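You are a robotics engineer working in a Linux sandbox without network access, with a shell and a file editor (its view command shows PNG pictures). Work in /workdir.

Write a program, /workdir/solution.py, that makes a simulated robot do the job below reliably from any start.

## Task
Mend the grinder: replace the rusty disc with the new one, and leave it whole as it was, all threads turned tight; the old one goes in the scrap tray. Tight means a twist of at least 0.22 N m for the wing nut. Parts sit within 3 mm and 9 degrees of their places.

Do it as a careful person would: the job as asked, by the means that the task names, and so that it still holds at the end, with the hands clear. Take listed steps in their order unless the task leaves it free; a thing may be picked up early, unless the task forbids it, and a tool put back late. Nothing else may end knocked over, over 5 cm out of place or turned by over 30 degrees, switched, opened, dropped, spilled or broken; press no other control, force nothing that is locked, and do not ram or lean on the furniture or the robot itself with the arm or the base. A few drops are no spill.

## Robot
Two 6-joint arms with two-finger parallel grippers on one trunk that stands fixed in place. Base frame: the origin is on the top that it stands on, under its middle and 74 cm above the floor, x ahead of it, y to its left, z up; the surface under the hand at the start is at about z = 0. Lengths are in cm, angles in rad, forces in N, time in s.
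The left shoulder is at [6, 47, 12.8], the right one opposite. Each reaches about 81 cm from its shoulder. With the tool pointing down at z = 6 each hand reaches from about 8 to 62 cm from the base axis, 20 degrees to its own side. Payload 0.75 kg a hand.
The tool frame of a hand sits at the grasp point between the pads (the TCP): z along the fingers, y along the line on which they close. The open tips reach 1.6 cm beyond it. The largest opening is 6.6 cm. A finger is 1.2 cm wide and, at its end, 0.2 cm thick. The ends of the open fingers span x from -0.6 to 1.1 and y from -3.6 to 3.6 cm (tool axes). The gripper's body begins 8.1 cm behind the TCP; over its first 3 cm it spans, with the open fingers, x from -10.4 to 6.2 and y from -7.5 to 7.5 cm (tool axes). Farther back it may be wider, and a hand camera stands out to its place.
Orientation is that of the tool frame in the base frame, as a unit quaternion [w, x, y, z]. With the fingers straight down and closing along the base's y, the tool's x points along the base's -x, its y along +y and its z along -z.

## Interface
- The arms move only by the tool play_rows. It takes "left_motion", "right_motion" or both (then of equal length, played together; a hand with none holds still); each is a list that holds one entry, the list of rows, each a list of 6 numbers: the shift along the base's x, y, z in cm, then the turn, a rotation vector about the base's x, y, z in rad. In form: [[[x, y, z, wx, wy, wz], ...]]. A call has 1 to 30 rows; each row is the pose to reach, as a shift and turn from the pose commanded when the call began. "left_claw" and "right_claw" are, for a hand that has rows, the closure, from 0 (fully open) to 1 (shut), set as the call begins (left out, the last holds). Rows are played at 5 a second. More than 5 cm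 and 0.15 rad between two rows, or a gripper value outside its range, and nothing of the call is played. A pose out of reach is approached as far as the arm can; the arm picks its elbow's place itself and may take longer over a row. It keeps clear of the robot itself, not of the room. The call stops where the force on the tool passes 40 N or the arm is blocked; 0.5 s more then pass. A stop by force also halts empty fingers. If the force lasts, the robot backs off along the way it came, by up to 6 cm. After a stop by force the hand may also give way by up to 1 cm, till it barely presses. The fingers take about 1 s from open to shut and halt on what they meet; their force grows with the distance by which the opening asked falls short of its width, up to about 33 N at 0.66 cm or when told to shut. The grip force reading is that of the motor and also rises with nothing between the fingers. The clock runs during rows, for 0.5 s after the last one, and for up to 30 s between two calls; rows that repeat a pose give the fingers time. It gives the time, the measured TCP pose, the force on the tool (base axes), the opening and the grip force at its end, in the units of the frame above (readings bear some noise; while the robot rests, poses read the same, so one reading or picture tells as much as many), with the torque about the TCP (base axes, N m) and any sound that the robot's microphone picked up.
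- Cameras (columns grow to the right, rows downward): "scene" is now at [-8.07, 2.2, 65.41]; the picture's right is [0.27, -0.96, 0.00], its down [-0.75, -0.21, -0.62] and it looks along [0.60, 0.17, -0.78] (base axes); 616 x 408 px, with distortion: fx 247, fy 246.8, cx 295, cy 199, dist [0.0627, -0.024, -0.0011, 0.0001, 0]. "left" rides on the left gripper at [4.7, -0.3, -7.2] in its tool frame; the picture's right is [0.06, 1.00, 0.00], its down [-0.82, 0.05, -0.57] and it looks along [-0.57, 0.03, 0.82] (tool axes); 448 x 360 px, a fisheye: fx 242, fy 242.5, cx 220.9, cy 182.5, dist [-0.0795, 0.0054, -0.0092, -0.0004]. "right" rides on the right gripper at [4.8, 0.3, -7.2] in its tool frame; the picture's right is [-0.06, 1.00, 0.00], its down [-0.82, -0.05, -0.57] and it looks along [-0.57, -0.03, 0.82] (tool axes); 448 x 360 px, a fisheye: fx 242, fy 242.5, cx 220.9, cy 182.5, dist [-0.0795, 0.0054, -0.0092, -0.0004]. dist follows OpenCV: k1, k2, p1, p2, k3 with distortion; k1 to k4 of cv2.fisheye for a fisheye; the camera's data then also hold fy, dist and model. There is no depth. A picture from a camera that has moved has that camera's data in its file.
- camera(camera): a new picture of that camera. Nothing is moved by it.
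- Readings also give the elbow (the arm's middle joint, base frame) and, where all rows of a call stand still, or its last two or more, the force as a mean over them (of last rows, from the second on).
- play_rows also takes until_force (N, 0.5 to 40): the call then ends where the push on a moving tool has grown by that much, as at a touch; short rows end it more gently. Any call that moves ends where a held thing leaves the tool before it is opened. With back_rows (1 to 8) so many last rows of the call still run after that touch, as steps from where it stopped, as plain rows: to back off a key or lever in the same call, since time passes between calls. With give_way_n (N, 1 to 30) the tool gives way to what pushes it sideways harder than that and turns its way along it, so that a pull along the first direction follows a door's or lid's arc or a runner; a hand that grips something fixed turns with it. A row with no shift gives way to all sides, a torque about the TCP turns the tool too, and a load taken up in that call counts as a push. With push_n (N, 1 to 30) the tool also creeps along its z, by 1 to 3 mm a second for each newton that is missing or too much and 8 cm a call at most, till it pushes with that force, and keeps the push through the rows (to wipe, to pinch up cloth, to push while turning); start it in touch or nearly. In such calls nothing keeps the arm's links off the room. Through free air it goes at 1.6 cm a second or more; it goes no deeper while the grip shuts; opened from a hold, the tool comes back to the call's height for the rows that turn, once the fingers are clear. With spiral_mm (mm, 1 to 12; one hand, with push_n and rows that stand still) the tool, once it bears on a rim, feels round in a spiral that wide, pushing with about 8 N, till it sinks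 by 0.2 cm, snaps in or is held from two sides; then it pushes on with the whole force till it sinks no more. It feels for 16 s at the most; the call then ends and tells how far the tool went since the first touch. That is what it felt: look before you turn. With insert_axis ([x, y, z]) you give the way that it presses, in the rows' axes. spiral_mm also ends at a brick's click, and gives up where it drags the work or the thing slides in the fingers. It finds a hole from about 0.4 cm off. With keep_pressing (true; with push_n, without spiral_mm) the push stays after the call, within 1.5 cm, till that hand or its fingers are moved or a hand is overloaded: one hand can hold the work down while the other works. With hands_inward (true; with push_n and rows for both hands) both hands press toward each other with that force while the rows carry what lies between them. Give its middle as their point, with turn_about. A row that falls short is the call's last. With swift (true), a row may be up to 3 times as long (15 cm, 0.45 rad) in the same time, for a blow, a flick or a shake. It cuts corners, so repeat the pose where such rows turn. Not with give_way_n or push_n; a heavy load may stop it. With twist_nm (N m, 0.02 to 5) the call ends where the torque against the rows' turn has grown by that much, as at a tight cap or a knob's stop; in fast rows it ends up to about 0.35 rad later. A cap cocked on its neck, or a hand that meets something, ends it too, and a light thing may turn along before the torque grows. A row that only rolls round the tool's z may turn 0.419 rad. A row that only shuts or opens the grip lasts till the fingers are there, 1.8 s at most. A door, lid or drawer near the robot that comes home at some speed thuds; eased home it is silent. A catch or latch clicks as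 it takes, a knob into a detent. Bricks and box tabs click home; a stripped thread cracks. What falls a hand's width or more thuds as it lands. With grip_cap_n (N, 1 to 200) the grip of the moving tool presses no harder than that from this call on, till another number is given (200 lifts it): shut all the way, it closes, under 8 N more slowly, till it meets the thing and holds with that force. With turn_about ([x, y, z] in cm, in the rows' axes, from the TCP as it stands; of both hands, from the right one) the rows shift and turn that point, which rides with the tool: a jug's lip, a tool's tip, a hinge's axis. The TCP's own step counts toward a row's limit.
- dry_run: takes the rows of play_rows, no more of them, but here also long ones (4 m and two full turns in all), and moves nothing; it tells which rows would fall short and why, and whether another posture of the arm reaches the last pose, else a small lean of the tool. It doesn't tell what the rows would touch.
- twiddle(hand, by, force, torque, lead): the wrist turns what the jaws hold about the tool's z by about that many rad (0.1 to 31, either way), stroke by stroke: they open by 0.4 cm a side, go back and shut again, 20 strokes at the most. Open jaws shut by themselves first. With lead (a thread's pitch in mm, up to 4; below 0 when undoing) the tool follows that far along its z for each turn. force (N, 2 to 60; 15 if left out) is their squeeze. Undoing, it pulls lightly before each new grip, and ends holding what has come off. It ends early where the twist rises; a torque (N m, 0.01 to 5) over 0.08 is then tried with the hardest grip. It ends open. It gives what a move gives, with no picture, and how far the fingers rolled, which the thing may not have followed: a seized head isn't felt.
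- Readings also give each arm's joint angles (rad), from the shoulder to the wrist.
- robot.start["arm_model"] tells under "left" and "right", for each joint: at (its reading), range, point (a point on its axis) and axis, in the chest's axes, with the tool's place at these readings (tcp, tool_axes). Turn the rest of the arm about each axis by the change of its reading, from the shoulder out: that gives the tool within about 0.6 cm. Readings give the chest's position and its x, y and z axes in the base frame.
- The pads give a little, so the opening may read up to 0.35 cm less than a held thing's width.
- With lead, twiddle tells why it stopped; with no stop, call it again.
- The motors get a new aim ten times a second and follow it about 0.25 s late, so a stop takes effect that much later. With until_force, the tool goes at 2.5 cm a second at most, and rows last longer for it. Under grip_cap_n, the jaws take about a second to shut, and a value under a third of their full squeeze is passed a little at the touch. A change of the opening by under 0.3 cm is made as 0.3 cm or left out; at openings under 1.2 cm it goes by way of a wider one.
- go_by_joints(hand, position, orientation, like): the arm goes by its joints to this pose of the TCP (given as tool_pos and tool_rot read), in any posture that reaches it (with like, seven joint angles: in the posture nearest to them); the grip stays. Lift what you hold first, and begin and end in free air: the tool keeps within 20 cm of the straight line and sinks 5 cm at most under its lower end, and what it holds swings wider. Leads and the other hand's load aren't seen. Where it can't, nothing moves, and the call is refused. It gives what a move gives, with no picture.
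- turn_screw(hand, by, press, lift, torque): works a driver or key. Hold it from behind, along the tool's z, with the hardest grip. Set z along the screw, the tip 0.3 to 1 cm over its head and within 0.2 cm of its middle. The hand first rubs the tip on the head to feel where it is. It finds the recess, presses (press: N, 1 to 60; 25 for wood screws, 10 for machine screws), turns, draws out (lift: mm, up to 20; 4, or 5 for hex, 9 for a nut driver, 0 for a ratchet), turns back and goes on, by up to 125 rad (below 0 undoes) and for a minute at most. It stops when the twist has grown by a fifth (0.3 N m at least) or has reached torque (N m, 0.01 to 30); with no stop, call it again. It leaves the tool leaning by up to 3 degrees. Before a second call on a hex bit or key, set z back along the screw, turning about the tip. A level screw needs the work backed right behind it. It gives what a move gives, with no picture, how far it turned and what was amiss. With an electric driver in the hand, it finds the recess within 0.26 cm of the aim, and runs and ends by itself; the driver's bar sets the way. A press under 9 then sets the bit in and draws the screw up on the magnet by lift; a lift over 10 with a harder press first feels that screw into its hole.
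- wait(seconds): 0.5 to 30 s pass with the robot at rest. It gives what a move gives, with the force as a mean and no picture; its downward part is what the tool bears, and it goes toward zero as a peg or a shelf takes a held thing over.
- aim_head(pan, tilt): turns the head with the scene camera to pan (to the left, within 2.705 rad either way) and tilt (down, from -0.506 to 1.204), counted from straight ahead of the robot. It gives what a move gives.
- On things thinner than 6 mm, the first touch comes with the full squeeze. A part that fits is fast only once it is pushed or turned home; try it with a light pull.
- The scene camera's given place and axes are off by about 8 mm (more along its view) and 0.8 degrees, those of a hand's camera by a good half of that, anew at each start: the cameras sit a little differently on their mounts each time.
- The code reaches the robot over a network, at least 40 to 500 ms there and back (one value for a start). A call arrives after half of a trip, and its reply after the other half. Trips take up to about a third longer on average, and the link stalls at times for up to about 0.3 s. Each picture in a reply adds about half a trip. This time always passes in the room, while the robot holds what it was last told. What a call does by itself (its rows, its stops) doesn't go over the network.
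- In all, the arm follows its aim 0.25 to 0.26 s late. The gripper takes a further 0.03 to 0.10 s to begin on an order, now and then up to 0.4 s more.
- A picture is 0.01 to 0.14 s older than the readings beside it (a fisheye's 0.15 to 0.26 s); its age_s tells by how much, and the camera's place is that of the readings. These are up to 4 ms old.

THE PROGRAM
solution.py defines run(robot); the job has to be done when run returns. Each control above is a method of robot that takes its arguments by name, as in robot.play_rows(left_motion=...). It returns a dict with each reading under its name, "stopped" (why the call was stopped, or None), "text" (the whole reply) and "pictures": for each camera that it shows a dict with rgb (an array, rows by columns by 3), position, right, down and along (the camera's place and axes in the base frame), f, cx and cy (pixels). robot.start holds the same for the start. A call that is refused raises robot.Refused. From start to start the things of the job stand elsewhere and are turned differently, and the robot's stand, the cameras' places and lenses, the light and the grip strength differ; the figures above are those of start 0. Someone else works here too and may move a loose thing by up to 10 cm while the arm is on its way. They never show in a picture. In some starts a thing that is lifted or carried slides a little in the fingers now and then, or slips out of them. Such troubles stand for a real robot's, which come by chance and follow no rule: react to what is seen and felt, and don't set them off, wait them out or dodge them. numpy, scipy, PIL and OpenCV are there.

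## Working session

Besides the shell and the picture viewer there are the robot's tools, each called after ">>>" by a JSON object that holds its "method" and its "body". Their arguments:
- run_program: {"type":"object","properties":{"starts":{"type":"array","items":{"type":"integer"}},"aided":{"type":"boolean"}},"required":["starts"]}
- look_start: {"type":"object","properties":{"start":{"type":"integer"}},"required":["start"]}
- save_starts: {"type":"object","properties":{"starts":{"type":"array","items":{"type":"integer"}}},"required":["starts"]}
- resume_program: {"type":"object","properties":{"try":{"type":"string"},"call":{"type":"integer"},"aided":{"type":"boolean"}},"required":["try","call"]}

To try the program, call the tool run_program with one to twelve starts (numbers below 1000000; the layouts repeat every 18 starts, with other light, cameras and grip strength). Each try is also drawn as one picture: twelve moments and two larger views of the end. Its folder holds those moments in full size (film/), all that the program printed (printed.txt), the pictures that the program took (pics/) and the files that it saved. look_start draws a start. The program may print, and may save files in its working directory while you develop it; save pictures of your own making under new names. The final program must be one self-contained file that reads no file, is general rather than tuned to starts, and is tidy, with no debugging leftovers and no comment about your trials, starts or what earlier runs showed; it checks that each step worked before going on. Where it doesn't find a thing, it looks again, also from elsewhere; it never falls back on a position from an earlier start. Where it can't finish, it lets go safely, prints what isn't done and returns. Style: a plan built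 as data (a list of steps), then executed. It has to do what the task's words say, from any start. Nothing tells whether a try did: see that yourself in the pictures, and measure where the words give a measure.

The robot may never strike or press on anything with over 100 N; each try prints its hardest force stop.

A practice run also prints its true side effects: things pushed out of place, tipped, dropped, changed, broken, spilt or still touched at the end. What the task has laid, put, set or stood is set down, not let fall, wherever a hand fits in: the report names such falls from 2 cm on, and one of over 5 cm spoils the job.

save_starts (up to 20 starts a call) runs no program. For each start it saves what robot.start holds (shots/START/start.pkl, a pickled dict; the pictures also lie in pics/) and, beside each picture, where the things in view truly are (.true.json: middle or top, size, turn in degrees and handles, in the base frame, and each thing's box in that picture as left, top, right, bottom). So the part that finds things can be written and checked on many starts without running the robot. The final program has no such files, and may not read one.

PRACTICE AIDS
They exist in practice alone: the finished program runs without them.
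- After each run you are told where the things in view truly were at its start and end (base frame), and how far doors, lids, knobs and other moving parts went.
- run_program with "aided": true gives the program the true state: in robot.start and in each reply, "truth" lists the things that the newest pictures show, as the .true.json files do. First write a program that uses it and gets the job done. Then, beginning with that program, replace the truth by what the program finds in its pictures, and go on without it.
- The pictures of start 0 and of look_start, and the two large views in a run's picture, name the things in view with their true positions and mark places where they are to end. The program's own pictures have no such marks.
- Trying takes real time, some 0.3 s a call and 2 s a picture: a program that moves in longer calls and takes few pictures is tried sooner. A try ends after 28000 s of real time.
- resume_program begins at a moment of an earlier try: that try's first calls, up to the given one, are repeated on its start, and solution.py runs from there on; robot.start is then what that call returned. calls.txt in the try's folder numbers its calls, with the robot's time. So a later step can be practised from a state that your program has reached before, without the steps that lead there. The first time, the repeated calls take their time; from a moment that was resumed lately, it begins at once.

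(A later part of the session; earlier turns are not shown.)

```bash
cd /workdir && sed -n 1941,2217p runs/044_start56/log.txt | grep -v "best(\|> travel" | awk '/fit NUT/{if(prev==1)next; prev=1} !/fit NUT/{prev=0} {print}' | sed -e "s/{'grip_cap_n'[^}]*}//" -e 's/ sd \[[^]]*\]//' -e 's/ Tz [^ ]*//' | cut -c1-185 | head -120
```

```text
>>> DROP left nut (22, 18, 5) 0 0 -1.0
> pick_up left nut
> find left nut 
> examine left nut  
#868 t3134 play l n14 [5.74 -19.74 -2.84 -0.02 -0.01 -0.02]  -> [26.99 16.48 22.83] lean 0.3 hd 0 F [1.80 -1.30 -0.20] op 5.0 gf 0.0  
#869 t3137 play l n11 [-0.07 -0.20 -14.98 -0.00 0.01 -0.03]  -> [26.91 16.33 8.03] lean 0.4 hd 0 F [-0.60 0.60 -0.80] op 5.0 gf 0.2  
#870 camera left
   fit NUT score 0.72 n 237 strain 0.9 step [-0.00 0.01 0.20 -0.92 0.00 0.01] [26.84 16.22 0.20] lean 0.9 hd -113
> choose_grip  left nut 
#871 t3140 play l n1 [0.00 0.00 0.00 0.00 0.00 0.00]  -> [26.92 16.32 8.06] lean 0.4 hd 0 F [-0.41 0.39 -0.97] op 5.0 gf 0.1  
#872 t3143 play l n10 [-0.00 -0.16 -2.93 0.01 0.01 -0.41]  -> [26.89 16.24 5.04] lean 0.6 hd -23 F [0.40 0.30 -1.50] op 5.0 gf 0.0  
#873 camera left
   fit NUT score 0.71 n 288 strain 0.5 step [-0.06 0.01 0.02 0.13 0.11 0.17] [26.89 16.27 0.18] lean 0.4 hd -113
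#874 t3147 play l n8 [0.01 0.01 -1.79 0.00 -0.00 -0.00] {'until_force': 20} -> [26.89 16.35 3.35] lean 0.5 hd -23 F [-2.50 2.60 -2.00] op 5.0 gf 0.1  
#875 t3149 play l n5 [0.01 -0.06 -0.03 -0.01 -0.00 0.00] {'until_force': 20} -> [27.01 16.19 3.30] lean 0.3 hd -23 F [-0.60 0.50 -1.40] op 5.0 gf 0.0  
#876 camera left
   fit NUT score 0.67 n 334 strain 1.0 step [-0.03 0.02 0.04 -0.10 -0.06 0.38] [26.91 16.26 0.21] lean 0.5 hd -113
#877 t3152 play l n7 [0.01 0.01 -1.17 0.01 0.01 0.00] {'until_force': 20} -> [26.99 16.19 2.14] lean 0.3 hd -23 F [-1.20 1.70 -1.60] op 5.0 gf 0.0  
> take  left nut  
#878 t3154 play l n1 [0.00 0.00 0.00 0.00 0.00 0.00]  -> [27.02 16.26 2.15] lean 0.4 hd -23 F [-0.75 0.96 -0.46] op 1.28 gf 32.1  
#879 t3157 play l n10 [0.10 0.07 2.14 0.00 -0.00 0.00] {'until_force': 18} -> [27.12 16.36 4.18] lean 0.4 hd -23 F [-1.40 0.20 -1.70] op 1.28 gf 32.5  
< take None [([27.1, 16.4, 3.1], -24.0, 0), ([13.8, -16.5, 1.0], -1.0, 0)] [([20.0, 1.0, 8.6], -90.0, 0)]
#880 t3161 play l n13 [0.17 0.29 18.80 0.00 -0.01 0.03]  -> [27.35 16.23 22.95] lean 0.3 hd -23 F [1.20 -2.20 0.70] op 1.28 gf 32.7  
#881 t3166 play l n19 [-5.79 1.69 -0.63 -0.98 0.22 0.32]  -> [21.99 17.97 23.04] lean 57.1 hd 0 F [0.10 0.20 -0.70] op 1.28 gf 32.9  
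#882 t3169 play l n20 [-0.74 -0.12 -17.99 -0.02 0.02 -0.04]  -> [22.09 18.06 12.10] lean 60.5 hd -0 F [0.50 -0.10 0.70] op 0.0 gf 25.9 stopped in row 11 (left hand): the held thing left
setup failed the left arm was stopped: stopped in row 11 (left hand): the held thing left the tool; the commanded pose is now the measured one
!!! setup left nut the left arm was stopped: stopped in row 11 (left hand): the held thing left the tool; the commanded pose is now the measured one
    truth []
>>> DROP left nut (14, 18, 12) 0 0.5 0.5
#883 t3172 play l n12 [0.66 -0.11 11.43 -0.00 -0.02 0.02]  -> [22.28 18.02 23.46] lean 61.0 hd -2 F [-0.20 -0.20 -1.00] op 0.0 gf 26.3  
#884 t3178 play l n26 [-7.75 0.01 -0.09 1.54 0.37 -0.16]  -> [13.99 17.95 22.98] lean 40.1 hd -8 F [-0.60 -0.30 0.00] op 0.0 gf 25.4  
#885 t3182 play l n10 [0.11 0.09 -10.96 0.00 0.01 -0.02]  -> [13.95 17.87 12.11] lean 40.3 hd -8 F [-0.10 -0.50 0.10] op 0.0 gf 25.8  
#886 t3184 play l n1 [0.00 0.00 0.00 0.00 0.00 0.00]  -> [13.96 17.82 12.02] lean 40.1 hd -8 F [1.39 -2.33 0.46] op 6.6 gf 0.0  
#887 t3186 wait r n1 [0.00 0.00 0.00 0.00 0.00 0.00] {'seconds': 1} -> [20.78 -35.94 25.93] lean 0.1 hd -0 F [-0.02 0.12 0.20] op 4.98 gf 0.0  
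> recover 
#888 t3189 play l n11 [1.75 -1.97 3.07 -0.00 -0.01 0.01]  -> [15.84 16.01 15.07] lean 40.2 hd -8 F [0.50 1.60 -0.70] op 6.6 gf 0.0  
#889 t3190 play l n1 [0.00 0.00 0.00 0.00 0.00 0.00]  -> [15.84 16.00 15.08] lean 40.0 hd -8 F [-0.50 1.15 -0.40] op 5.0 gf 0.0  
DROPPED [([21.0, 11.3, 0.6], -10.0, 114)]
> pick_up left nut
> find left nut 
> examine left nut  
#890 t3193 play l n9 [-0.08 -0.08 7.92 -0.00 -0.00 0.01]  -> [15.86 15.97 22.93] lean 39.9 hd -8 F [0.20 1.00 -0.50] op 5.0 gf 0.1  
#891 t3197 play l n13 [-2.57 2.54 0.35 -0.51 -0.49 -0.03]  -> [12.91 18.61 23.14] lean 0.3 hd -0 F [0.60 -0.60 1.00] op 5.0 gf 0.1  
#892 t3200 play l n12 [-0.10 -0.02 -15.08 -0.00 0.01 -0.02]  -> [13.02 18.85 7.96] lean 0.2 hd 0 F [-0.70 1.30 0.60] op 5.0 gf 0.0  
#893 camera left
   fit NUT score 0.10 n 236 strain 0.2 step [0.03 0.02 0.17 0.00 0.03 0.27] [13.82 17.72 0.17] lean 0.0 hd -49
#894 t3222 play l n12 [0.15 0.13 15.03 0.00 -0.01 0.03]  -> [12.98 18.89 22.93] lean 0.4 hd -0 F [-1.20 0.80 -0.90] op 5.0 gf 0.1  
#895 t3226 play l n15 [8.04 17.61 3.01 0.04 0.02 0.01]  -> [20.92 35.93 26.13] lean 0.1 hd 0 F [-1.10 0.00 -1.20] op 5.0 gf 0.0  
#896 camera scene
   fit joined score 0.59 n 607 strain 1.9 step [0.16 -0.33 -1.13 -0.28 0.03 -0.52] [22.92 0.55 -1.02] lean 0.5 hd 0
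#897 t3230 play l n13 [-2.99 -16.36 -2.96 -0.03 -0.02 -0.01]  -> [18.16 20.01 23.05] lean 0.3 hd -0 F [-0.40 -0.80 -0.60] op 5.0 gf 0.1  
#898 camera left
> examine left nut  
#899 t3235 play l n12 [10.20 -8.80 -0.26 0.01 0.50 0.02]  -> [28.66 11.22 23.09] lean 28.4 hd 0 F [1.00 -1.10 -0.20] op 5.0 gf 0.0  
#900 t3238 play l n12 [0.15 -0.01 -15.97 -0.00 0.00 -0.03]  -> [28.69 10.98 7.02] lean 28.3 hd -0 F [-1.90 1.20 -0.90] op 5.0 gf 0.2  
#901 t3241 play l n7 [-3.97 0.06 -0.06 -0.01 0.00 -0.00]  -> [24.89 10.96 7.08] lean 28.6 hd 0 F [0.40 -0.90 -1.10] op 5.0 gf 0.1  
#902 camera left
   fit joined score 0.38 n 456 strain 0.9 step [0.35 -0.14 0.12 -0.05 -0.12 0.32] [23.11 0.76 0.24] lean 0.2 hd 1
   fit NUT score 0.36 n 229 strain 2.2 step [-0.01 0.05 -0.06 -0.80 -0.70 9.61] [21.00 11.60 -0.06] lean 1.1 hd 93
#903 t3260 play l n7 [4.09 -0.10 0.13 -0.00 -0.00 0.00]  -> [28.98 11.04 7.20] lean 28.5 hd 0 F [1.00 -0.20 -0.40] op 5.0 gf 0.2  
#904 t3263 play l n12 [-0.10 -0.11 15.88 0.00 -0.00 0.02]  -> [28.90 10.96 23.02] lean 28.5 hd 0 F [-0.40 1.70 -0.70] op 5.0 gf 0.1  
#905 t3267 play l n14 [-5.05 3.10 -0.18 -0.03 -0.01 0.79]  -> [23.74 13.95 22.85] lean 28.5 hd 46 F [0.90 -1.00 0.70] op 5.0 gf 0.1  
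#906 t3270 play l n12 [-0.20 0.03 -15.88 -0.00 0.01 -0.02]  -> [23.85 13.94 7.00] lean 28.6 hd 46 F [0.30 -0.30 -0.90] op 5.0 gf 0.0  
#907 camera left
   fit joined score 0.55 n 309 strain 0.8 step [0.38 -0.09 0.08 0.03 0.23 0.42] [23.14 0.80 0.20] lean 0.4 hd 1
   fit NUT score 0.59 n 219 strain 1.6 step [-0.04 0.04 -0.08 -1.03 -0.70 -1.17] [21.25 12.10 1.14] lean 66.5 hd -97
> choose_grip  left nut 
#908 t3274 play l n1 [0.00 0.00 0.00 0.00 0.00 0.00]  -> [23.84 13.92 6.96] lean 28.4 hd 46 F [-0.11 0.10 -0.63] op 5.3 gf 0.1  
#909 t3277 play l n12 [0.27 -0.04 16.04 0.00 -0.01 0.03]  -> [23.91 13.86 23.07] lean 28.4 hd 46 F [-0.80 0.00 0.20] op 5.3 gf 0.2  
#910 t3281 play l n14 [-2.66 -2.36 0.28 -0.04 -0.01 0.63]  -> [21.11 11.72 23.25] lean 28.8 hd 82 F [-0.90 -0.10 -1.00] op 5.3 gf 0.1  
#911 t3284 play l n13 [-0.34 -0.18 -18.43 -0.00 0.01 -0.03]  -> [21.15 11.58 4.85] lean 28.8 hd 82 F [-1.80 -0.30 -1.20] op 5.3 gf 0.1  
#912 camera left
   fit joined score 0.53 n 369 strain 2.8 step [0.04 0.21 -0.03 0.12 -0.33 0.10] [23.14 1.01 0.10] lean 0.2 hd 1
   fit NUT score 0.55 n 250 strain 4.5 step [0.09 0.05 0.08 1.37 -1.16 0.50] [21.31 12.01 1.04] lean 67.2 hd -100
#913 t3288 play l n9 [-0.04 0.16 -2.01 -0.00 0.00 0.00] {'until_force': 20} -> [21.09 11.72 2.72] lean 28.6 hd 82 F [-0.80 0.60 -1.50] op 5.3 gf 0.0  
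#914 camera left
   fit joined score 0.54 n 296 strain 3.3 step [0.05 0.04 0.03 -0.31 0.01 0.06] [23.18 0.85 0.19] lean 0.5 hd 1
   fit NUT score 0.61 n 301 strain 2.6 step [-0.07 0.03 -0.03 0.85 -0.21 0.58] [21.32 12.06 1.12] lean 66.6 hd -100
#915 t3292 play l n7 [0.02 0.00 -1.15 -0.00 0.00 0.00] {'until_force': 20} -> [21.27 11.51 1.82] lean 28.9 hd 82 F [-0.50 0.00 0.40] op 5.3 gf 0.1  
#916 t3294 play l n5 [-0.00 0.04 -0.04 -0.01 0.00 0.02] {'until_force': 20} -> [21.27 11.47 1.80] lean 29.4 hd 83 F [0.70 -0.70 -0.50] op 5.3 gf 0.1  
#917 t3296 play l n5 [-0.00 0.05 0.01 -0.00 0.00 0.01] {'until_force': 20} -> [21.27 11.47 1.81] lean 29.4 hd 83 F [0.40 -0.30 0.30] op 5.3 gf 0.2  
#918 t3298 play l n5 [-0.00 0.06 -0.01 -0.00 0.00 0.01] {'until_force': 20} -> [21.32 11.51 1.76] lean 29.8 hd 84 F [1.80 -1.70 2.40] op 5.28 gf 0.1  
#919 t3300 play l n5 [-0.02 0.03 0.03 0.00 -0.00 0.00] {'until_force': 20} -> [21.27 11.56 1.83] lean 29.5 hd 84 F [1.30 -2.00 0.10] op 5.3 gf 0.0  
#920 t3302 play l n5 [0.00 0.02 -0.02 0.01 -0.01 -0.04] {'until_force': 20} -> [21.26 11.65 1.84] lean 28.8 hd 82 F [1.00 -1.30 -0.10] op 5.3 gf 0.1  
#921 t3304 play l n5 [0.00 -0.01 -0.09 0.00 -0.00 -0.00] {'until_force': 20} -> [21.31 11.63 1.80] lean 28.9 hd 83 F [0.60 -0.70 1.50] op 5.3 gf 0.2  
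#922 t3306 play l n5 [0.02 0.03 -0.01 -0.01 0.01 0.04] {'until_force': 20} -> [21.34 11.62 1.79] lean 29.5 hd 84 F [0.90 1.50 3.90] op 5.27 gf 0.1  
> take  left nut  
#923 t3308 play l n1 [0.00 0.00 0.00 0.00 0.00 0.00]  -> [21.29 11.67 1.78] lean 29.5 hd 84 F [0.38 -1.26 2.66] op 3.44 gf 33.0  
#924 t3311 play l n7 [0.03 0.01 1.13 -0.00 -0.01 0.00] {'until_force': 18} -> [21.33 11.71 2.87] lean 29.7 hd 84 F [1.60 -2.00 0.00] op 3.44 gf 33.2  
< take None [([21.1, 11.4, 1.7], -9.0, 113), ([13.8, -16.5, 1.0], -1.0, 0)] [([20.0, 1.0, 8.6], -90.0, 0)]
> free_spot  left nut
#925 camera scene
   fit joined score 0.58 n 608 strain 2.2 step [-0.19 -0.25 -1.23 -0.33 0.11 -0.53] [22.94 0.57 -1.07] lean 0.5 hd 0
< free_spot [12.00 15.00 0.00] lean 0.0 hd -0 [([21.1, 11.4, 1.7], -9.0, 113), ([13.8, -16.5, 1.0], -1.0, 0)] [([20.0, 1.0, 8.6], -90.0, 0)]
> set_down left nut 
#926 t3316 play l n15 [0.45 0.13 20.19 -0.00 -0.01 0.03]  -> [21.32 11.83 23.06] lean 29.8 hd 85 F [0.50 -1.00 0.50] op 3.44 gf 33.2  
#927 t3322 play l n21 [-8.63 3.30 -0.52 -0.06 0.17 -1.47]  -> [12.75 15.07 22.69] lean 39.9 hd 0 F [-1.20 1.20 -1.60] op 3.44 gf 32.5  
#928 t3325 play l n13 [-0.11 0.19 -19.07 -0.01 0.01 -0.03]  -> [12.74 14.95 3.69] lean 40.1 hd -0 F [-0.40 0.90 0.20] op 3.44 gf 32.4  
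#929 camera left
   fit NUT score 0.70 n 295 strain 2.3 step [-0.07 0.06 -0.11 -0.52 -1.45 -0.86] [13.12 14.97 3.01] lean 78.6 hd 177
#930 t3329 play l n18 [-0.03 0.05 -3.43 -0.00 0.00 -0.01] {'until_force': 5} -> [12.70 15.12 1.69] lean 40.2 hd 0 F [-1.00 1.10 -0.10] op 3.44 gf 33.1 stopped in row 10 (left hand): the
> let_go left nut
#931 t3331 play l n5 [0.06 -0.08 0.42 -0.01 -0.01 0.00]  -> [12.65 15.23 1.73] lean 40.4 hd 0 F [0.99 -1.71 -2.18] op 3.44 gf 32.5  
#932 t3332 play l n1 [0.00 0.00 0.00 0.00 0.00 0.00]  -> [12.64 15.24 1.75] lean 40.5 hd -0 F [0.89 -1.86 -1.83] op 4.64 gf 0.0  
#933 t3335 play l n8 [2.25 0.06 2.74 0.01 0.00 0.00]  -> [14.76 15.49 4.41] lean 40.7 hd -0 F [1.10 -1.00 -3.70] op 4.64 gf 0.1  
#934 camera left
< let_go  [([11.7, 15.3, 0.6], -94.0, 114), ([13.8, -16.5, 1.0], -1.0, 0)] [([20.0, 1.0, 8.6], -90.0, 0)]
   fit NUT score 0.30 n 287 strain 8.5 step [1.12 -0.05 -0.30 -0.56 -0.42 17.19] [11.92 15.17 -0.30] lean 0.7 hd -165
!!! fetch_part left nut: the left nut does not lie as it was put
    truth [('wing nut', [11.7, 15.3, 0.6], -94.0, 114), ('wing nut', [13.8, -16.5, 1.0], -1.0, 0)]
> recover 
#935 t3339 play l n11 [2.60 -0.06 3.01 0.00 -0.00 0.00]  -> [16.72 15.71 7.32] lean 41.4 hd -2 F [-7.40 7.70 -4.80] op 4.64 gf 0.0  
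#936 t3340 play l n1 [0.00 0.00 0.00 0.00 0.00 0.00]  -> [16.74 15.72 7.33] lean 41.4 hd -2 F [-6.71 6.58 -4.06] op 5.04 gf 0.1  
> pick_up left nut
> find left nut 
> examine left nut  
#937 t3343 play l n7 [2.51 3.00 -0.06 0.01 0.01 -0.01]  -> [20.08 18.31 7.66] lean 40.9 hd -1 F [0.70 -0.90 -0.80] op 5.04 gf 0.0  
#938 t3346 play l n12 [-0.16 -0.10 15.46 0.01 -0.00 0.02]  -> [19.73 18.46 23.01] lean 41.4 hd -1 F [-0.50 1.10 -0.30] op 5.04 gf 0.1  
#939 t3350 play l n15 [-6.26 -3.78 0.56 -0.07 -0.73 0.01]  -> [13.25 14.86 23.29] lean 0.7 hd -0 F [0.50 -1.00 0.20] op 5.04 gf 0.0  
#940 t3353 play l n12 [-0.21 0.02 -15.08 0.00 0.01 -0.02]  -> [13.00 15.11 8.23] lean 0.5 hd 0 F [0.80 0.50 0.70] op 5.04 gf 0.1  
```

```bash
cd /workdir && sed -n 2256,2530p runs/044_start56/log.txt | grep -v "best(\|> travel" | awk '/fit NUT/{last=$0; have=1; next} {if(have){print last; have=0}; print}' | sed -e "s/{'grip_cap_n'[^}]*}//" -e 's/ sd \[[^]]*\]//' -e 's/ Tz [^ ]*//' | cut -c1-185 | head -100
```

```text
DROPPED [([32.2, 18.6, 0.7], 57.0, 90)]
> pick_up left nut
> find left nut 
> examine left nut  
#1019 t3563 play l n12 [0.26 0.14 16.20 -0.01 -0.02 0.02]  -> [25.40 18.91 23.00] lean 57.1 hd -90 F [-0.10 -1.90 0.30] op 5.05 gf 0.2  
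#1020 t3568 play l n19 [5.26 0.98 -0.50 -0.80 0.79 1.42]  -> [30.35 19.06 23.02] lean 0.4 hd 0 F [1.30 -1.40 1.90] op 5.05 gf 0.0  
#1021 t3571 play l n11 [-0.09 -0.00 -15.09 -0.01 0.00 -0.02]  -> [30.33 19.35 7.88] lean 0.4 hd 0 F [0.70 -1.90 -0.40] op 5.05 gf 0.1  
#1022 camera left
   fit NUT score 0.35 n 167 strain 3.8 step [0.19 -0.47 0.21 -15.14 -6.44 1.14] [32.41 19.14 1.81] lean 16.5 hd -70
#1023 t3605 play l n13 [1.99 -0.93 0.06 -0.03 -0.01 0.80]  -> [32.28 18.28 7.91] lean 0.4 hd 46 F [1.40 -0.50 0.40] op 5.05 gf 0.2  
#1024 camera left
   fit NUT score 0.52 n 218 strain 1.5 step [-0.24 -0.07 -0.07 0.12 0.56 1.07] [31.53 19.01 0.99] lean 88.0 hd -33
> choose_grip  left nut 
#1025 t3608 play l n1 [0.00 0.00 0.00 0.00 0.00 0.00]  -> [32.28 18.27 7.91] lean 0.4 hd 46 F [1.30 -1.42 0.32] op 5.05 gf 0.1  
#1026 t3613 play l n22 [1.01 -0.34 -3.46 -0.01 0.77 -1.29]  -> [33.33 17.86 4.54] lean 40.0 hd -32 F [2.50 -2.70 -0.50] op 5.05 gf 0.0  
#1027 camera left
   fit NUT score 0.65 n 294 strain 3.3 step [0.07 0.04 -0.06 0.19 3.03 -1.44] [31.51 19.05 0.82] lean 89.2 hd -33
#1028 t3617 play l n8 [0.07 -0.03 -1.90 -0.00 0.00 -0.00] {'until_force': 20} -> [33.40 17.89 3.42] lean 40.1 hd -32 F [-0.80 1.00 9.70] op 5.06 gf 0.1  
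#1029 t3619 play l n6 [0.03 -0.00 -0.23 -0.00 0.00 -0.00] {'until_force': 20} -> [33.44 17.87 3.42] lean 40.1 hd -32 F [-2.70 1.90 13.40] op 5.06 gf 0.2  
#1030 t3621 play l n6 [0.01 0.03 -0.06 -0.01 0.00 -0.00] {'until_force': 20} -> [33.45 17.84 3.41] lean 39.9 hd -31 F [0.10 1.00 17.00] op 5.06 gf 0.5  
#1031 t3624 play l n6 [0.02 0.04 -0.08 -0.01 0.00 -0.00] {'until_force': 20} -> [33.48 17.83 3.39] lean 39.7 hd -31 F [-0.60 1.10 16.60] op 5.06 gf 0.1  
#1032 t3626 play l n6 [0.04 0.05 -0.06 -0.01 0.00 -0.01] {'until_force': 20} -> [33.50 17.81 3.42] lean 39.3 hd -32 F [0.50 -1.20 16.70] op 5.06 gf 0.1  
#1033 t3628 play l n6 [0.05 0.01 -0.03 -0.00 0.00 -0.01] {'until_force': 20} -> [33.52 17.80 3.43] lean 39.2 hd -32 F [-2.70 1.80 18.60] op 5.06 gf 0.3  
#1034 t3630 play l n6 [0.02 0.00 -0.02 -0.00 0.00 -0.00] {'until_force': 20} -> [33.55 17.78 3.45] lean 39.4 hd -32 F [-0.20 -0.10 18.50] op 5.05 gf 0.1  
#1035 t3632 play l n6 [-0.01 0.02 -0.26 0.00 0.00 -0.00] {'until_force': 20} -> [33.57 17.77 3.45] lean 39.1 hd -32 F [0.10 -0.90 21.00] op 5.05 gf 0.7  
#1036 camera left
   fit NUT score 0.64 n 333 strain 3.3 step [-0.06 0.00 -0.01 -0.21 2.33 -1.60] [31.51 19.06 0.92] lean 88.5 hd -32
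#1037 t3635 play l n8 [0.00 0.01 -1.21 -0.00 0.00 -0.00] {'until_force': 20} -> [33.61 17.72 3.45] lean 38.6 hd -32 F [1.80 -1.40 4.50] op 5.05 gf 0.1 stopped in row 6 (left hand): the 
!!! fetch_part left nut: the left arm was stopped: stopped in row 6 (left hand): the force on the tool passed its limit at 40 N (the readings are from after the stop); the commanded pos
    truth [('wing nut', [32.2, 18.6, 0.7], 57.0, 90), ('wing nut', [13.8, -16.5, 1.0], -1.0, 0)]
> recover 
#1038 t3639 play l n11 [2.28 -1.60 3.97 -0.01 -0.02 0.01]  -> [35.90 16.27 7.28] lean 37.8 hd -32 F [-1.20 2.00 -0.20] op 5.05 gf 0.1  
#1039 t3640 play l n1 [0.00 0.00 0.00 0.00 0.00 0.00]  -> [35.90 16.27 7.29] lean 37.6 hd -32 F [-1.06 1.14 -0.21] op 5.05 gf 0.1  
> pick_up left nut
> find left nut 
> examine left nut  
#1040 t3645 play l n22 [-3.41 1.92 0.85 0.01 -0.73 1.29]  -> [32.38 18.22 8.09] lean 0.5 hd 46 F [-0.30 0.80 -1.00] op 5.05 gf 0.2  
#1041 camera left
   fit NUT score 0.36 n 176 strain 2.6 step [-0.54 0.11 -0.14 3.80 12.68 2.51] [32.02 17.43 2.16] lean 13.3 hd -158
#1042 t3681 play l n22 [-0.09 0.10 -0.05 0.07 0.04 -1.60]  -> [32.25 18.45 7.97] lean 0.5 hd -46 F [-1.00 2.20 -1.50] op 5.05 gf 0.1  
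#1043 camera left
   fit NUT score 0.66 n 218 strain 1.0 step [0.15 0.01 0.05 -0.75 -1.28 1.23] [31.55 19.00 0.76] lean 87.6 hd -33
> choose_grip  left nut 
#1044 t3684 play l n1 [0.00 0.00 0.00 0.00 0.00 0.00]  -> [32.26 18.43 8.02] lean 0.5 hd -46 F [-0.79 1.34 -0.76] op 5.05 gf 0.0  
#1045 t3687 play l n13 [1.04 -0.43 -3.62 0.46 0.52 0.24]  -> [33.36 17.85 4.49] lean 40.1 hd -33 F [0.30 0.10 0.50] op 5.05 gf 0.0  
#1046 camera left
   fit NUT score 0.65 n 296 strain 2.9 step [0.00 0.00 -0.03 -0.38 3.11 0.32] [31.50 19.06 0.84] lean 88.9 hd -33
#1047 t3691 play l n8 [0.02 -0.01 -1.81 0.00 0.00 -0.00] {'until_force': 20} -> [33.46 17.84 3.21] lean 39.9 hd -33 F [-1.70 2.30 7.30] op 5.05 gf 0.6  
#1048 t3693 play l n6 [-0.01 0.00 -0.18 -0.00 0.00 -0.00] {'until_force': 20} -> [33.49 17.82 3.19] lean 39.9 hd -32 F [2.80 -2.30 13.10] op 5.06 gf 0.1  
#1049 t3695 play l n5 [0.01 0.01 -0.12 -0.00 0.00 -0.00] {'until_force': 20} -> [33.48 17.82 3.19] lean 39.8 hd -33 F [-2.00 2.40 10.70] op 5.06 gf 0.2  
#1050 t3698 play l n5 [0.01 0.04 -0.05 -0.00 0.00 -0.00] {'until_force': 20} -> [33.50 17.81 3.18] lean 39.8 hd -33 F [-0.90 0.30 13.60] op 5.05 gf 0.1  
#1051 t3700 play l n5 [-0.00 0.03 -0.03 -0.00 0.00 -0.00] {'until_force': 20} -> [33.51 17.80 3.19] lean 39.8 hd -33 F [2.30 -0.70 13.40] op 5.05 gf 0.0  
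#1052 t3702 play l n5 [-0.00 0.04 -0.04 -0.00 0.00 -0.00] {'until_force': 20} -> [33.51 17.80 3.19] lean 39.7 hd -33 F [0.70 -0.90 13.90] op 5.06 gf 0.2  
#1053 t3704 play l n5 [-0.01 0.03 -0.04 -0.00 0.00 -0.00] {'until_force': 20} -> [33.55 17.78 3.23] lean 39.6 hd -33 F [-2.40 1.70 13.20] op 5.06 gf 0.3  
#1054 t3706 play l n6 [-0.01 0.01 -0.03 -0.00 0.00 -0.00] {'until_force': 20} -> [33.54 17.78 3.23] lean 39.4 hd -33 F [1.00 -1.20 14.10] op 5.06 gf 0.0  
#1055 camera left
   fit NUT score 0.63 n 340 strain 2.4 step [-0.13 -0.02 0.04 -0.27 1.65 -0.86] [31.55 19.04 0.98] lean 89.0 hd -33
#1056 t3709 play l n8 [0.02 0.00 -1.17 -0.00 0.00 -0.00] {'until_force': 20} -> [33.56 17.74 3.20] lean 38.9 hd -32 F [0.80 0.00 4.50] op 5.05 gf 0.4 stopped in row 6 (left hand): the f
!!! fetch_part left nut: the left arm was stopped: stopped in row 6 (left hand): the force on the tool changed by as much as was asked; the commanded pose now lies on the row's line, as
    truth [('wing nut', [32.2, 18.6, 0.7], 57.0, 90), ('wing nut', [13.8, -16.5, 1.0], -1.0, 0)]
> recover 
#1057 t3713 play l n12 [2.39 -1.69 5.44 -0.01 -0.04 0.03]  -> [35.83 16.29 8.35] lean 37.1 hd -32 F [-0.60 1.20 -0.60] op 5.05 gf 0.0  
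#1058 t3714 play l n1 [0.00 0.00 0.00 0.00 0.00 0.00]  -> [35.84 16.28 8.35] lean 37.0 hd -32 F [-0.68 0.47 -0.17] op 5.05 gf 0.0  
> pick_up left nut
> find left nut 
> examine left nut  
#1059 t3718 play l n15 [-3.34 1.94 -0.11 -0.43 -0.48 -0.28]  -> [32.54 18.09 8.31] lean 0.6 hd -46 F [1.60 -0.40 0.00] op 5.05 gf 0.1  
#1060 camera left
   fit NUT score 0.40 n 188 strain 0.4 step [-0.02 -0.02 -0.13 -0.17 0.64 -0.35] [32.68 19.30 2.15] lean 0.7 hd 108
#1061 t3735 play l n29 [0.02 0.16 -0.13 -0.10 -0.03 2.40]  -> [32.42 18.40 8.30] lean 0.2 hd 92 F [-1.70 1.50 -0.50] op 5.05 gf 0.0  
#1062 camera left
   fit NUT score 0.30 n 179 strain 4.7 step [0.05 0.02 0.65 -0.04 -1.65 0.12] [32.63 18.42 1.37] lean 1.7 hd 51
#1063 t3756 play l n8 [-0.12 0.29 -0.09 0.03 0.02 -0.68]  -> [32.46 18.45 8.25] lean 0.2 hd 54 F [1.20 -1.70 -0.30] op 5.05 gf 0.0  
#1064 t3763 play l n30 [0.05 0.03 -0.05 0.09 0.05 -2.52]  -> [32.44 18.69 8.00] lean 0.3 hd -92 F [-0.10 0.10 -0.30] op 5.05 gf 0.2  
#1065 camera left
   fit NUT score 0.61 n 220 strain 8.3 step [-0.17 -0.23 0.09 -1.10 -0.10 -4.14] [31.48 18.98 0.81] lean 89.9 hd -31
> choose_grip  left nut 
#1066 t3765 play l n1 [0.00 0.00 0.00 0.00 0.00 0.00]  -> [32.48 18.74 7.99] lean 0.3 hd -92 F [0.09 -0.51 0.08] op 5.05 gf 0.0  
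#1067 t3770 play l n18 [0.88 -0.68 -3.55 0.62 0.31 1.04]  -> [33.37 17.95 4.59] lean 40.2 hd -32 F [-1.40 2.70 -0.60] op 5.05 gf 0.0  
#1068 camera left
   fit NUT score 0.60 n 276 strain 3.7 step [0.27 0.01 -0.03 1.09 0.63 -0.55] [31.48 19.10 0.59] lean 89.3 hd -33
#1069 t3774 play l n9 [0.01 0.03 -2.04 -0.00 0.00 -0.00] {'until_force': 20} -> [33.48 17.88 3.13] lean 39.7 hd -31 F [-1.00 -0.50 7.20] op 5.05 gf 0.1  
#1070 t3776 play l n6 [0.00 0.00 -0.17 -0.00 0.00 -0.00] {'until_force': 20} -> [33.49 17.88 3.12] lean 39.7 hd -31 F [-1.80 1.40 10.50] op 5.06 gf 0.4  
#1071 t3778 play l n6 [0.02 -0.00 -0.12 -0.00 0.00 -0.00] {'until_force': 20} -> [33.49 17.88 3.11] lean 39.7 hd -31 F [1.20 -2.40 10.90] op 5.06 gf 0.2  
#1072 t3780 play l n5 [-0.00 0.03 -0.03 -0.00 0.00 -0.00] {'until_force': 20} -> [33.50 17.87 3.11] lean 39.7 hd -31 F [-0.90 -0.10 11.80] op 5.06 gf 0.1  
#1073 t3783 play l n6 [-0.00 0.03 -0.03 -0.00 0.00 -0.00] {'until_force': 20} -> [33.51 17.86 3.10] lean 39.6 hd -31 F [2.20 -2.20 13.60] op 5.06 gf 0.3  
#1074 t3785 play l n5 [-0.00 0.03 -0.03 -0.00 0.00 -0.00] {'until_force': 20} -> [33.50 17.86 3.11] lean 39.6 hd -31 F [1.00 -1.20 13.80] op 5.05 gf 0.0  
#1075 t3787 play l n6 [0.01 0.03 -0.02 -0.00 0.00 -0.00] {'until_force': 20} -> [33.51 17.87 3.12] lean 39.6 hd -31 F [0.40 -0.70 12.60] op 5.05 gf 0.1  
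#1076 t3789 play l n6 [-0.00 0.01 -0.02 -0.00 0.00 -0.00] {'until_force': 20} -> [33.50 17.88 3.12] lean 39.5 hd -31 F [0.80 -2.20 14.00] op 5.05 gf 0.1  
#1077 camera left
   fit NUT score 0.55 n 317 strain 2.6 step [0.00 0.02 -0.00 0.89 0.86 -0.68] [31.50 19.11 0.74] lean 88.8 hd -33
#1078 t3792 play l n8 [-0.00 -0.00 -1.23 -0.00 0.00 -0.00] {'until_force': 20} -> [33.53 17.82 3.10] lean 39.2 hd -31 F [0.80 -1.00 4.30] op 5.05 gf 0.0 stopped in row 6 (left hand): th
!!! fetch_part left nut: the left arm was stopped: stopped in row 6 (left hand): the force on the tool changed by as much as was asked; the commanded pose now lies on the row's line, as
    truth [('wing nut', [32.2, 18.6, 0.7], 57.0, 90), ('wing nut', [13.8, -16.5, 1.0], -1.0, 0)]
> recover 
#1079 t3796 play l n12 [2.43 -1.67 5.44 -0.01 -0.03 0.03]  -> [36.05 16.29 8.26] lean 37.8 hd -30 F [-0.90 1.90 -0.10] op 5.05 gf 0.1  
#1080 t3797 play l n1 [0.00 0.00 0.00 0.00 0.00 0.00]  -> [36.06 16.28 8.27] lean 37.8 hd -30 F [-1.02 0.73 -0.98] op 5.05 gf 0.0  
> pick_up left nut
> find left nut 
> examine left nut  
```

```bash
cd /workdir && sed -n 2718,2900p runs/044_start56/log.txt | grep -v "best(\|> travel" | awk '/fit NUT/{last=$0; have=1; next} {if(have){print last; have=0}; print}' | sed -e "s/{'grip_cap_n'[^}]*}//" -e 's/ sd \[[^]]*\]//' -e 's/ Tz [^ ]*//' -e "s/ {'until_force': 20}/ uf/" -e 's/play l n[0-9]* \[[^]]*\]//' | cut -c1-150 | head -75
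```

```text
!!! fetch_part left nut: the left arm was stopped: stopped in row 5 (left hand): the force on the tool changed by as much as was asked; the commanded 
    truth [('wing nut', [32.1, 18.6, 0.7], 56.0, 90), ('wing nut', [13.8, -16.5, 1.0], -1.0, 0)]
> recover 
#1175 t4126   -> [35.80 16.25 7.43] lean 38.7 hd -30 F [0.00 1.20 0.00] op 5.05 gf 0.1  
#1176 t4128   -> [35.80 16.25 7.43] lean 38.7 hd -30 F [0.21 0.12 0.11] op 5.05 gf 0.0  
> pick_up left nut
> find left nut 
> examine left nut  
#1177 t4132   -> [32.38 18.66 8.18] lean 0.4 hd -0 F [1.50 -2.70 0.20] op 5.05 gf 0.0  
#1178 camera left
   fit NUT score 0.32 n 179 strain 0.4 step [-0.00 -0.10 -0.01 -0.49 -0.43 1.36] [32.49 18.15 2.03] lean 0.7 hd 52
#1179 t4153   -> [32.46 18.66 8.18] lean 0.1 hd 46 F [0.80 -1.50 -0.40] op 5.05 gf 0.0  
#1180 camera left
   fit NUT score 0.49 n 211 strain 3.7 step [-0.20 -0.03 -0.11 1.13 -0.36 -2.49] [31.43 19.15 0.55] lean 89.2 hd -31
> choose_grip  left nut 
#1181 t4155   -> [32.50 18.65 8.18] lean 0.1 hd 46 F [0.85 -0.92 0.05] op 5.05 gf 0.0  
#1182 t4160   -> [33.20 18.20 4.33] lean 28.5 hd -30 F [0.40 0.40 -1.20] op 5.05 gf 0.0  
#1183 camera left
   fit NUT score 0.69 n 260 strain 4.1 step [-0.31 -0.11 -0.00 1.36 0.43 -0.28] [31.42 19.05 0.79] lean 89.9 hd -32
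#1184 t4164  uf -> [33.30 18.05 2.74] lean 28.6 hd -30 F [-0.10 -0.70 -0.10] op 5.05 gf 0.0  
#1185 camera left
   fit NUT score 0.61 n 311 strain 5.8 step [-0.21 0.01 0.00 1.27 1.13 -0.15] [31.45 19.10 0.85] lean 89.3 hd -32
#1186 t4167  uf -> [33.40 17.98 2.26] lean 28.3 hd -30 F [0.20 -1.10 9.60] op 5.06 gf 0.2  
#1187 t4169  uf -> [33.42 17.96 2.24] lean 28.1 hd -29 F [-3.40 4.50 10.10] op 5.06 gf 0.2  
#1188 t4172  uf -> [33.43 17.95 2.23] lean 28.0 hd -29 F [-0.90 1.40 12.20] op 5.06 gf 0.5  
#1189 t4174  uf -> [33.41 17.96 2.25] lean 27.7 hd -30 F [-0.30 0.30 13.10] op 5.06 gf 0.3  
#1190 t4176  uf -> [33.42 17.95 2.25] lean 27.8 hd -30 F [-1.70 2.80 14.60] op 5.06 gf 0.7  
#1191 t4178  uf -> [33.43 17.94 2.24] lean 27.8 hd -30 F [-0.20 0.30 17.90] op 5.06 gf 0.2  
#1192 t4180  uf -> [33.44 17.93 2.25] lean 27.8 hd -30 F [-3.70 4.00 15.10] op 5.06 gf 0.0  
#1193 t4183  uf -> [33.44 17.92 2.22] lean 27.8 hd -30 F [-1.00 -0.10 18.10] op 5.06 gf 0.6  
> take  left nut  
#1194 t4185   -> [34.08 18.50 2.27] lean 27.5 hd -31 F [0.98 2.02 16.73] op 1.0 gf 33.0  
!!! fetch_part left nut: the jaws did not close on the left nut
    truth [('wing nut', [28.4, 22.2, 0.6], -131.0, 114), ('wing nut', [13.8, -16.5, 1.0], -1.0, 0)]
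> recover 
#1195 t4186   -> [33.64 17.90 2.26] lean 27.2 hd -31 F [2.52 -0.49 15.34] op 2.49 gf 0.1  
#1196 t4189   -> [35.25 17.19 5.14] lean 27.2 hd -32 F [0.70 -0.80 -0.80] op 2.49 gf 0.1  
#1197 t4190   -> [35.25 17.19 5.14] lean 27.2 hd -32 F [0.76 -0.47 -0.34] op 4.99 gf 0.1  
> pick_up left nut
> find left nut 
> examine left nut  
#1198 t4193   -> [35.32 17.14 7.54] lean 27.5 hd -33 F [2.60 -3.00 -1.00] op 4.99 gf 0.1  
#1199 t4198   -> [32.41 18.60 7.81] lean 0.1 hd 45 F [1.30 -1.00 -0.50] op 4.99 gf 0.1  
#1200 camera left
   fit NUT score 0.28 n 173 strain 0.4 step [-0.01 0.11 -0.19 -0.15 0.42 0.77] [28.84 22.10 2.21] lean 0.5 hd -6
#1201 t4220   -> [28.45 21.67 7.99] lean 0.3 hd -46 F [0.70 -1.00 -1.10] op 4.99 gf 0.1  
#1202 camera left
   fit NUT score 0.76 n 210 strain 1.5 step [0.13 -0.17 0.17 -0.58 -0.60 -0.41] [29.15 21.49 1.19] lean 66.2 hd 140
> choose_grip  left nut 
#1203 t4222   -> [28.43 21.62 8.01] lean 0.3 hd -46 F [0.59 -0.91 0.07] op 5.29 gf 0.0  
#1204 t4225   -> [27.99 22.01 6.90] lean 28.6 hd -29 F [1.60 -4.20 -0.90] op 5.29 gf 0.1  
#1205 t4232   -> [27.80 22.32 5.29] lean 46.3 hd -41 F [0.20 -0.40 1.10] op 5.29 gf 0.1  
#1206 camera left
   fit NUT score 0.63 n 348 strain 3.0 step [0.04 -0.21 -0.02 -0.61 1.29 -0.24] [29.30 21.57 1.18] lean 64.5 hd 140
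#1207 t4236  uf -> [27.91 22.43 3.07] lean 46.0 hd -40 F [1.10 -2.00 -1.60] op 5.29 gf 0.1  
#1208 t4238  uf -> [27.84 22.58 3.24] lean 46.0 hd -40 F [0.50 0.50 1.30] op 5.29 gf 0.1  
#1209 camera left
   fit NUT score 0.61 n 379 strain 1.0 step [-0.01 -0.07 -0.04 0.02 0.60 0.16] [29.25 21.54 1.20] lean 64.8 hd 140
#1210 t4242  uf -> [28.10 22.47 2.32] lean 46.6 hd -41 F [-0.20 0.50 4.50] op 5.29 gf 0.1  
#1211 t4244  uf -> [28.11 22.32 2.35] lean 47.1 hd -41 F [0.00 -0.70 6.40] op 5.29 gf 0.1  
#1212 t4246  uf -> [28.11 22.39 2.40] lean 46.3 hd -40 F [-0.40 1.00 7.10] op 5.29 gf 0.0  
#1213 t4248  uf -> [28.09 22.10 2.40] lean 46.8 hd -41 F [-0.30 -1.10 5.40] op 5.29 gf 0.0  
#1214 t4250  uf -> [28.06 22.26 2.40] lean 46.2 hd -39 F [-0.20 2.60 8.40] op 5.29 gf 0.0  
#1215 t4252  uf -> [28.30 22.29 2.36] lean 46.9 hd -41 F [0.40 -0.90 6.00] op 5.29 gf 0.1  
#1216 t4255  uf -> [27.98 22.25 2.41] lean 46.4 hd -40 F [0.10 -0.40 7.90] op 5.29 gf 0.1  
#1217 t4257  uf -> [28.03 22.30 2.39] lean 46.9 hd -41 F [-0.30 -0.70 8.10] op 5.29 gf 0.2  
> take  left nut  
#1218 t4263   -> [28.14 22.32 2.48] lean 46.8 hd -40 F [1.61 -0.26 6.79] op 3.58 gf 33.0  
#1219 t4266  {'until_force': 18} -> [27.90 22.42 3.18] lean 46.1 hd -39 F [-0.20 0.10 -2.40] op 0.22 gf 33.2  
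< take None [([25.5, 22.3, 0.6], -49.0, 114), ([13.8, -16.5, 1.0], -1.0, 0)] [([21.2, 1.9, 8.6], -99.0, 0)]
> free_spot  left nut
#1220 camera scene
   fit joined score 0.42 n 618 strain 16.1 step [1.42 0.42 -1.00 1.14 -1.05 -2.48] [24.48 1.29 -0.86] lean 1.6 hd -2
< free_spot [11.00 15.00 0.00] lean 0.0 hd -0 [([25.5, 22.3, 0.6], -49.0, 114), ([13.8, -16.5, 1.0], -1.0, 0)] [([21.2, 1.9, 8.6], -99.0, 0)]
> set_down left nut 
```

```bash
cd /workdir && ls && wc -l src/*.py && cat tools/build.sh tools/drop.sh
```

```text
keep
pics
runs
shots
solution.py
src
src_v1
start0
tools
view
   118 src/a_geometry.py
    41 src/b2_parts.py
   120 src/b_shapes.py
    67 src/c2_table.py
   181 src/c_vision.py
    74 src/d2_space.py
   352 src/d_arm.py
   127 src/dev.py
   778 src/e_job.py
    24 src/x1.py
    47 src/x2.py
    12 src/x3.py
    84 src/x4.py
     8 src/x5.py
    13 src/x6.py
    13 src/x_base.py
    24 src/x_drop.py
    19 src/x_hand.py
  2102 total
#!/bin/bash
# build.sh final | build.sh dev [resume checkpoint] [stop step] [extra file]
cd /workdir; cat src/a_geometry.py src/b_shapes.py src/b2_parts.py src/c_vision.py src/c2_table.py src/d_arm.py src/d2_space.py src/e_job.py > tools/core.py
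cp tools/core.py solution.py
if [ "$1" != final ]; then
  cat src/dev.py >> solution.py
  r=None; [ -n "$2" -a "$2" != - ] && r="'$(ls /workdir/runs/$2)'"
  echo "RESUME = $r; STOP = ${3:-99}" >> solution.py
  [ -n "$4" ] && cat $4 >> solution.py
fi
python3 -c "import ast;ast.parse(open('solution.py').read())"; python3 -m pyflakes tools/core.py 2>/dev/null
true
#!/bin/bash
# drop.sh checkpoint 'python list'
cd /workdir; (echo "DROPS = $2"; cat src/x_drop.py) > /tmp/drops.py; tools/build.sh dev $1 99 /tmp/drops.py
```

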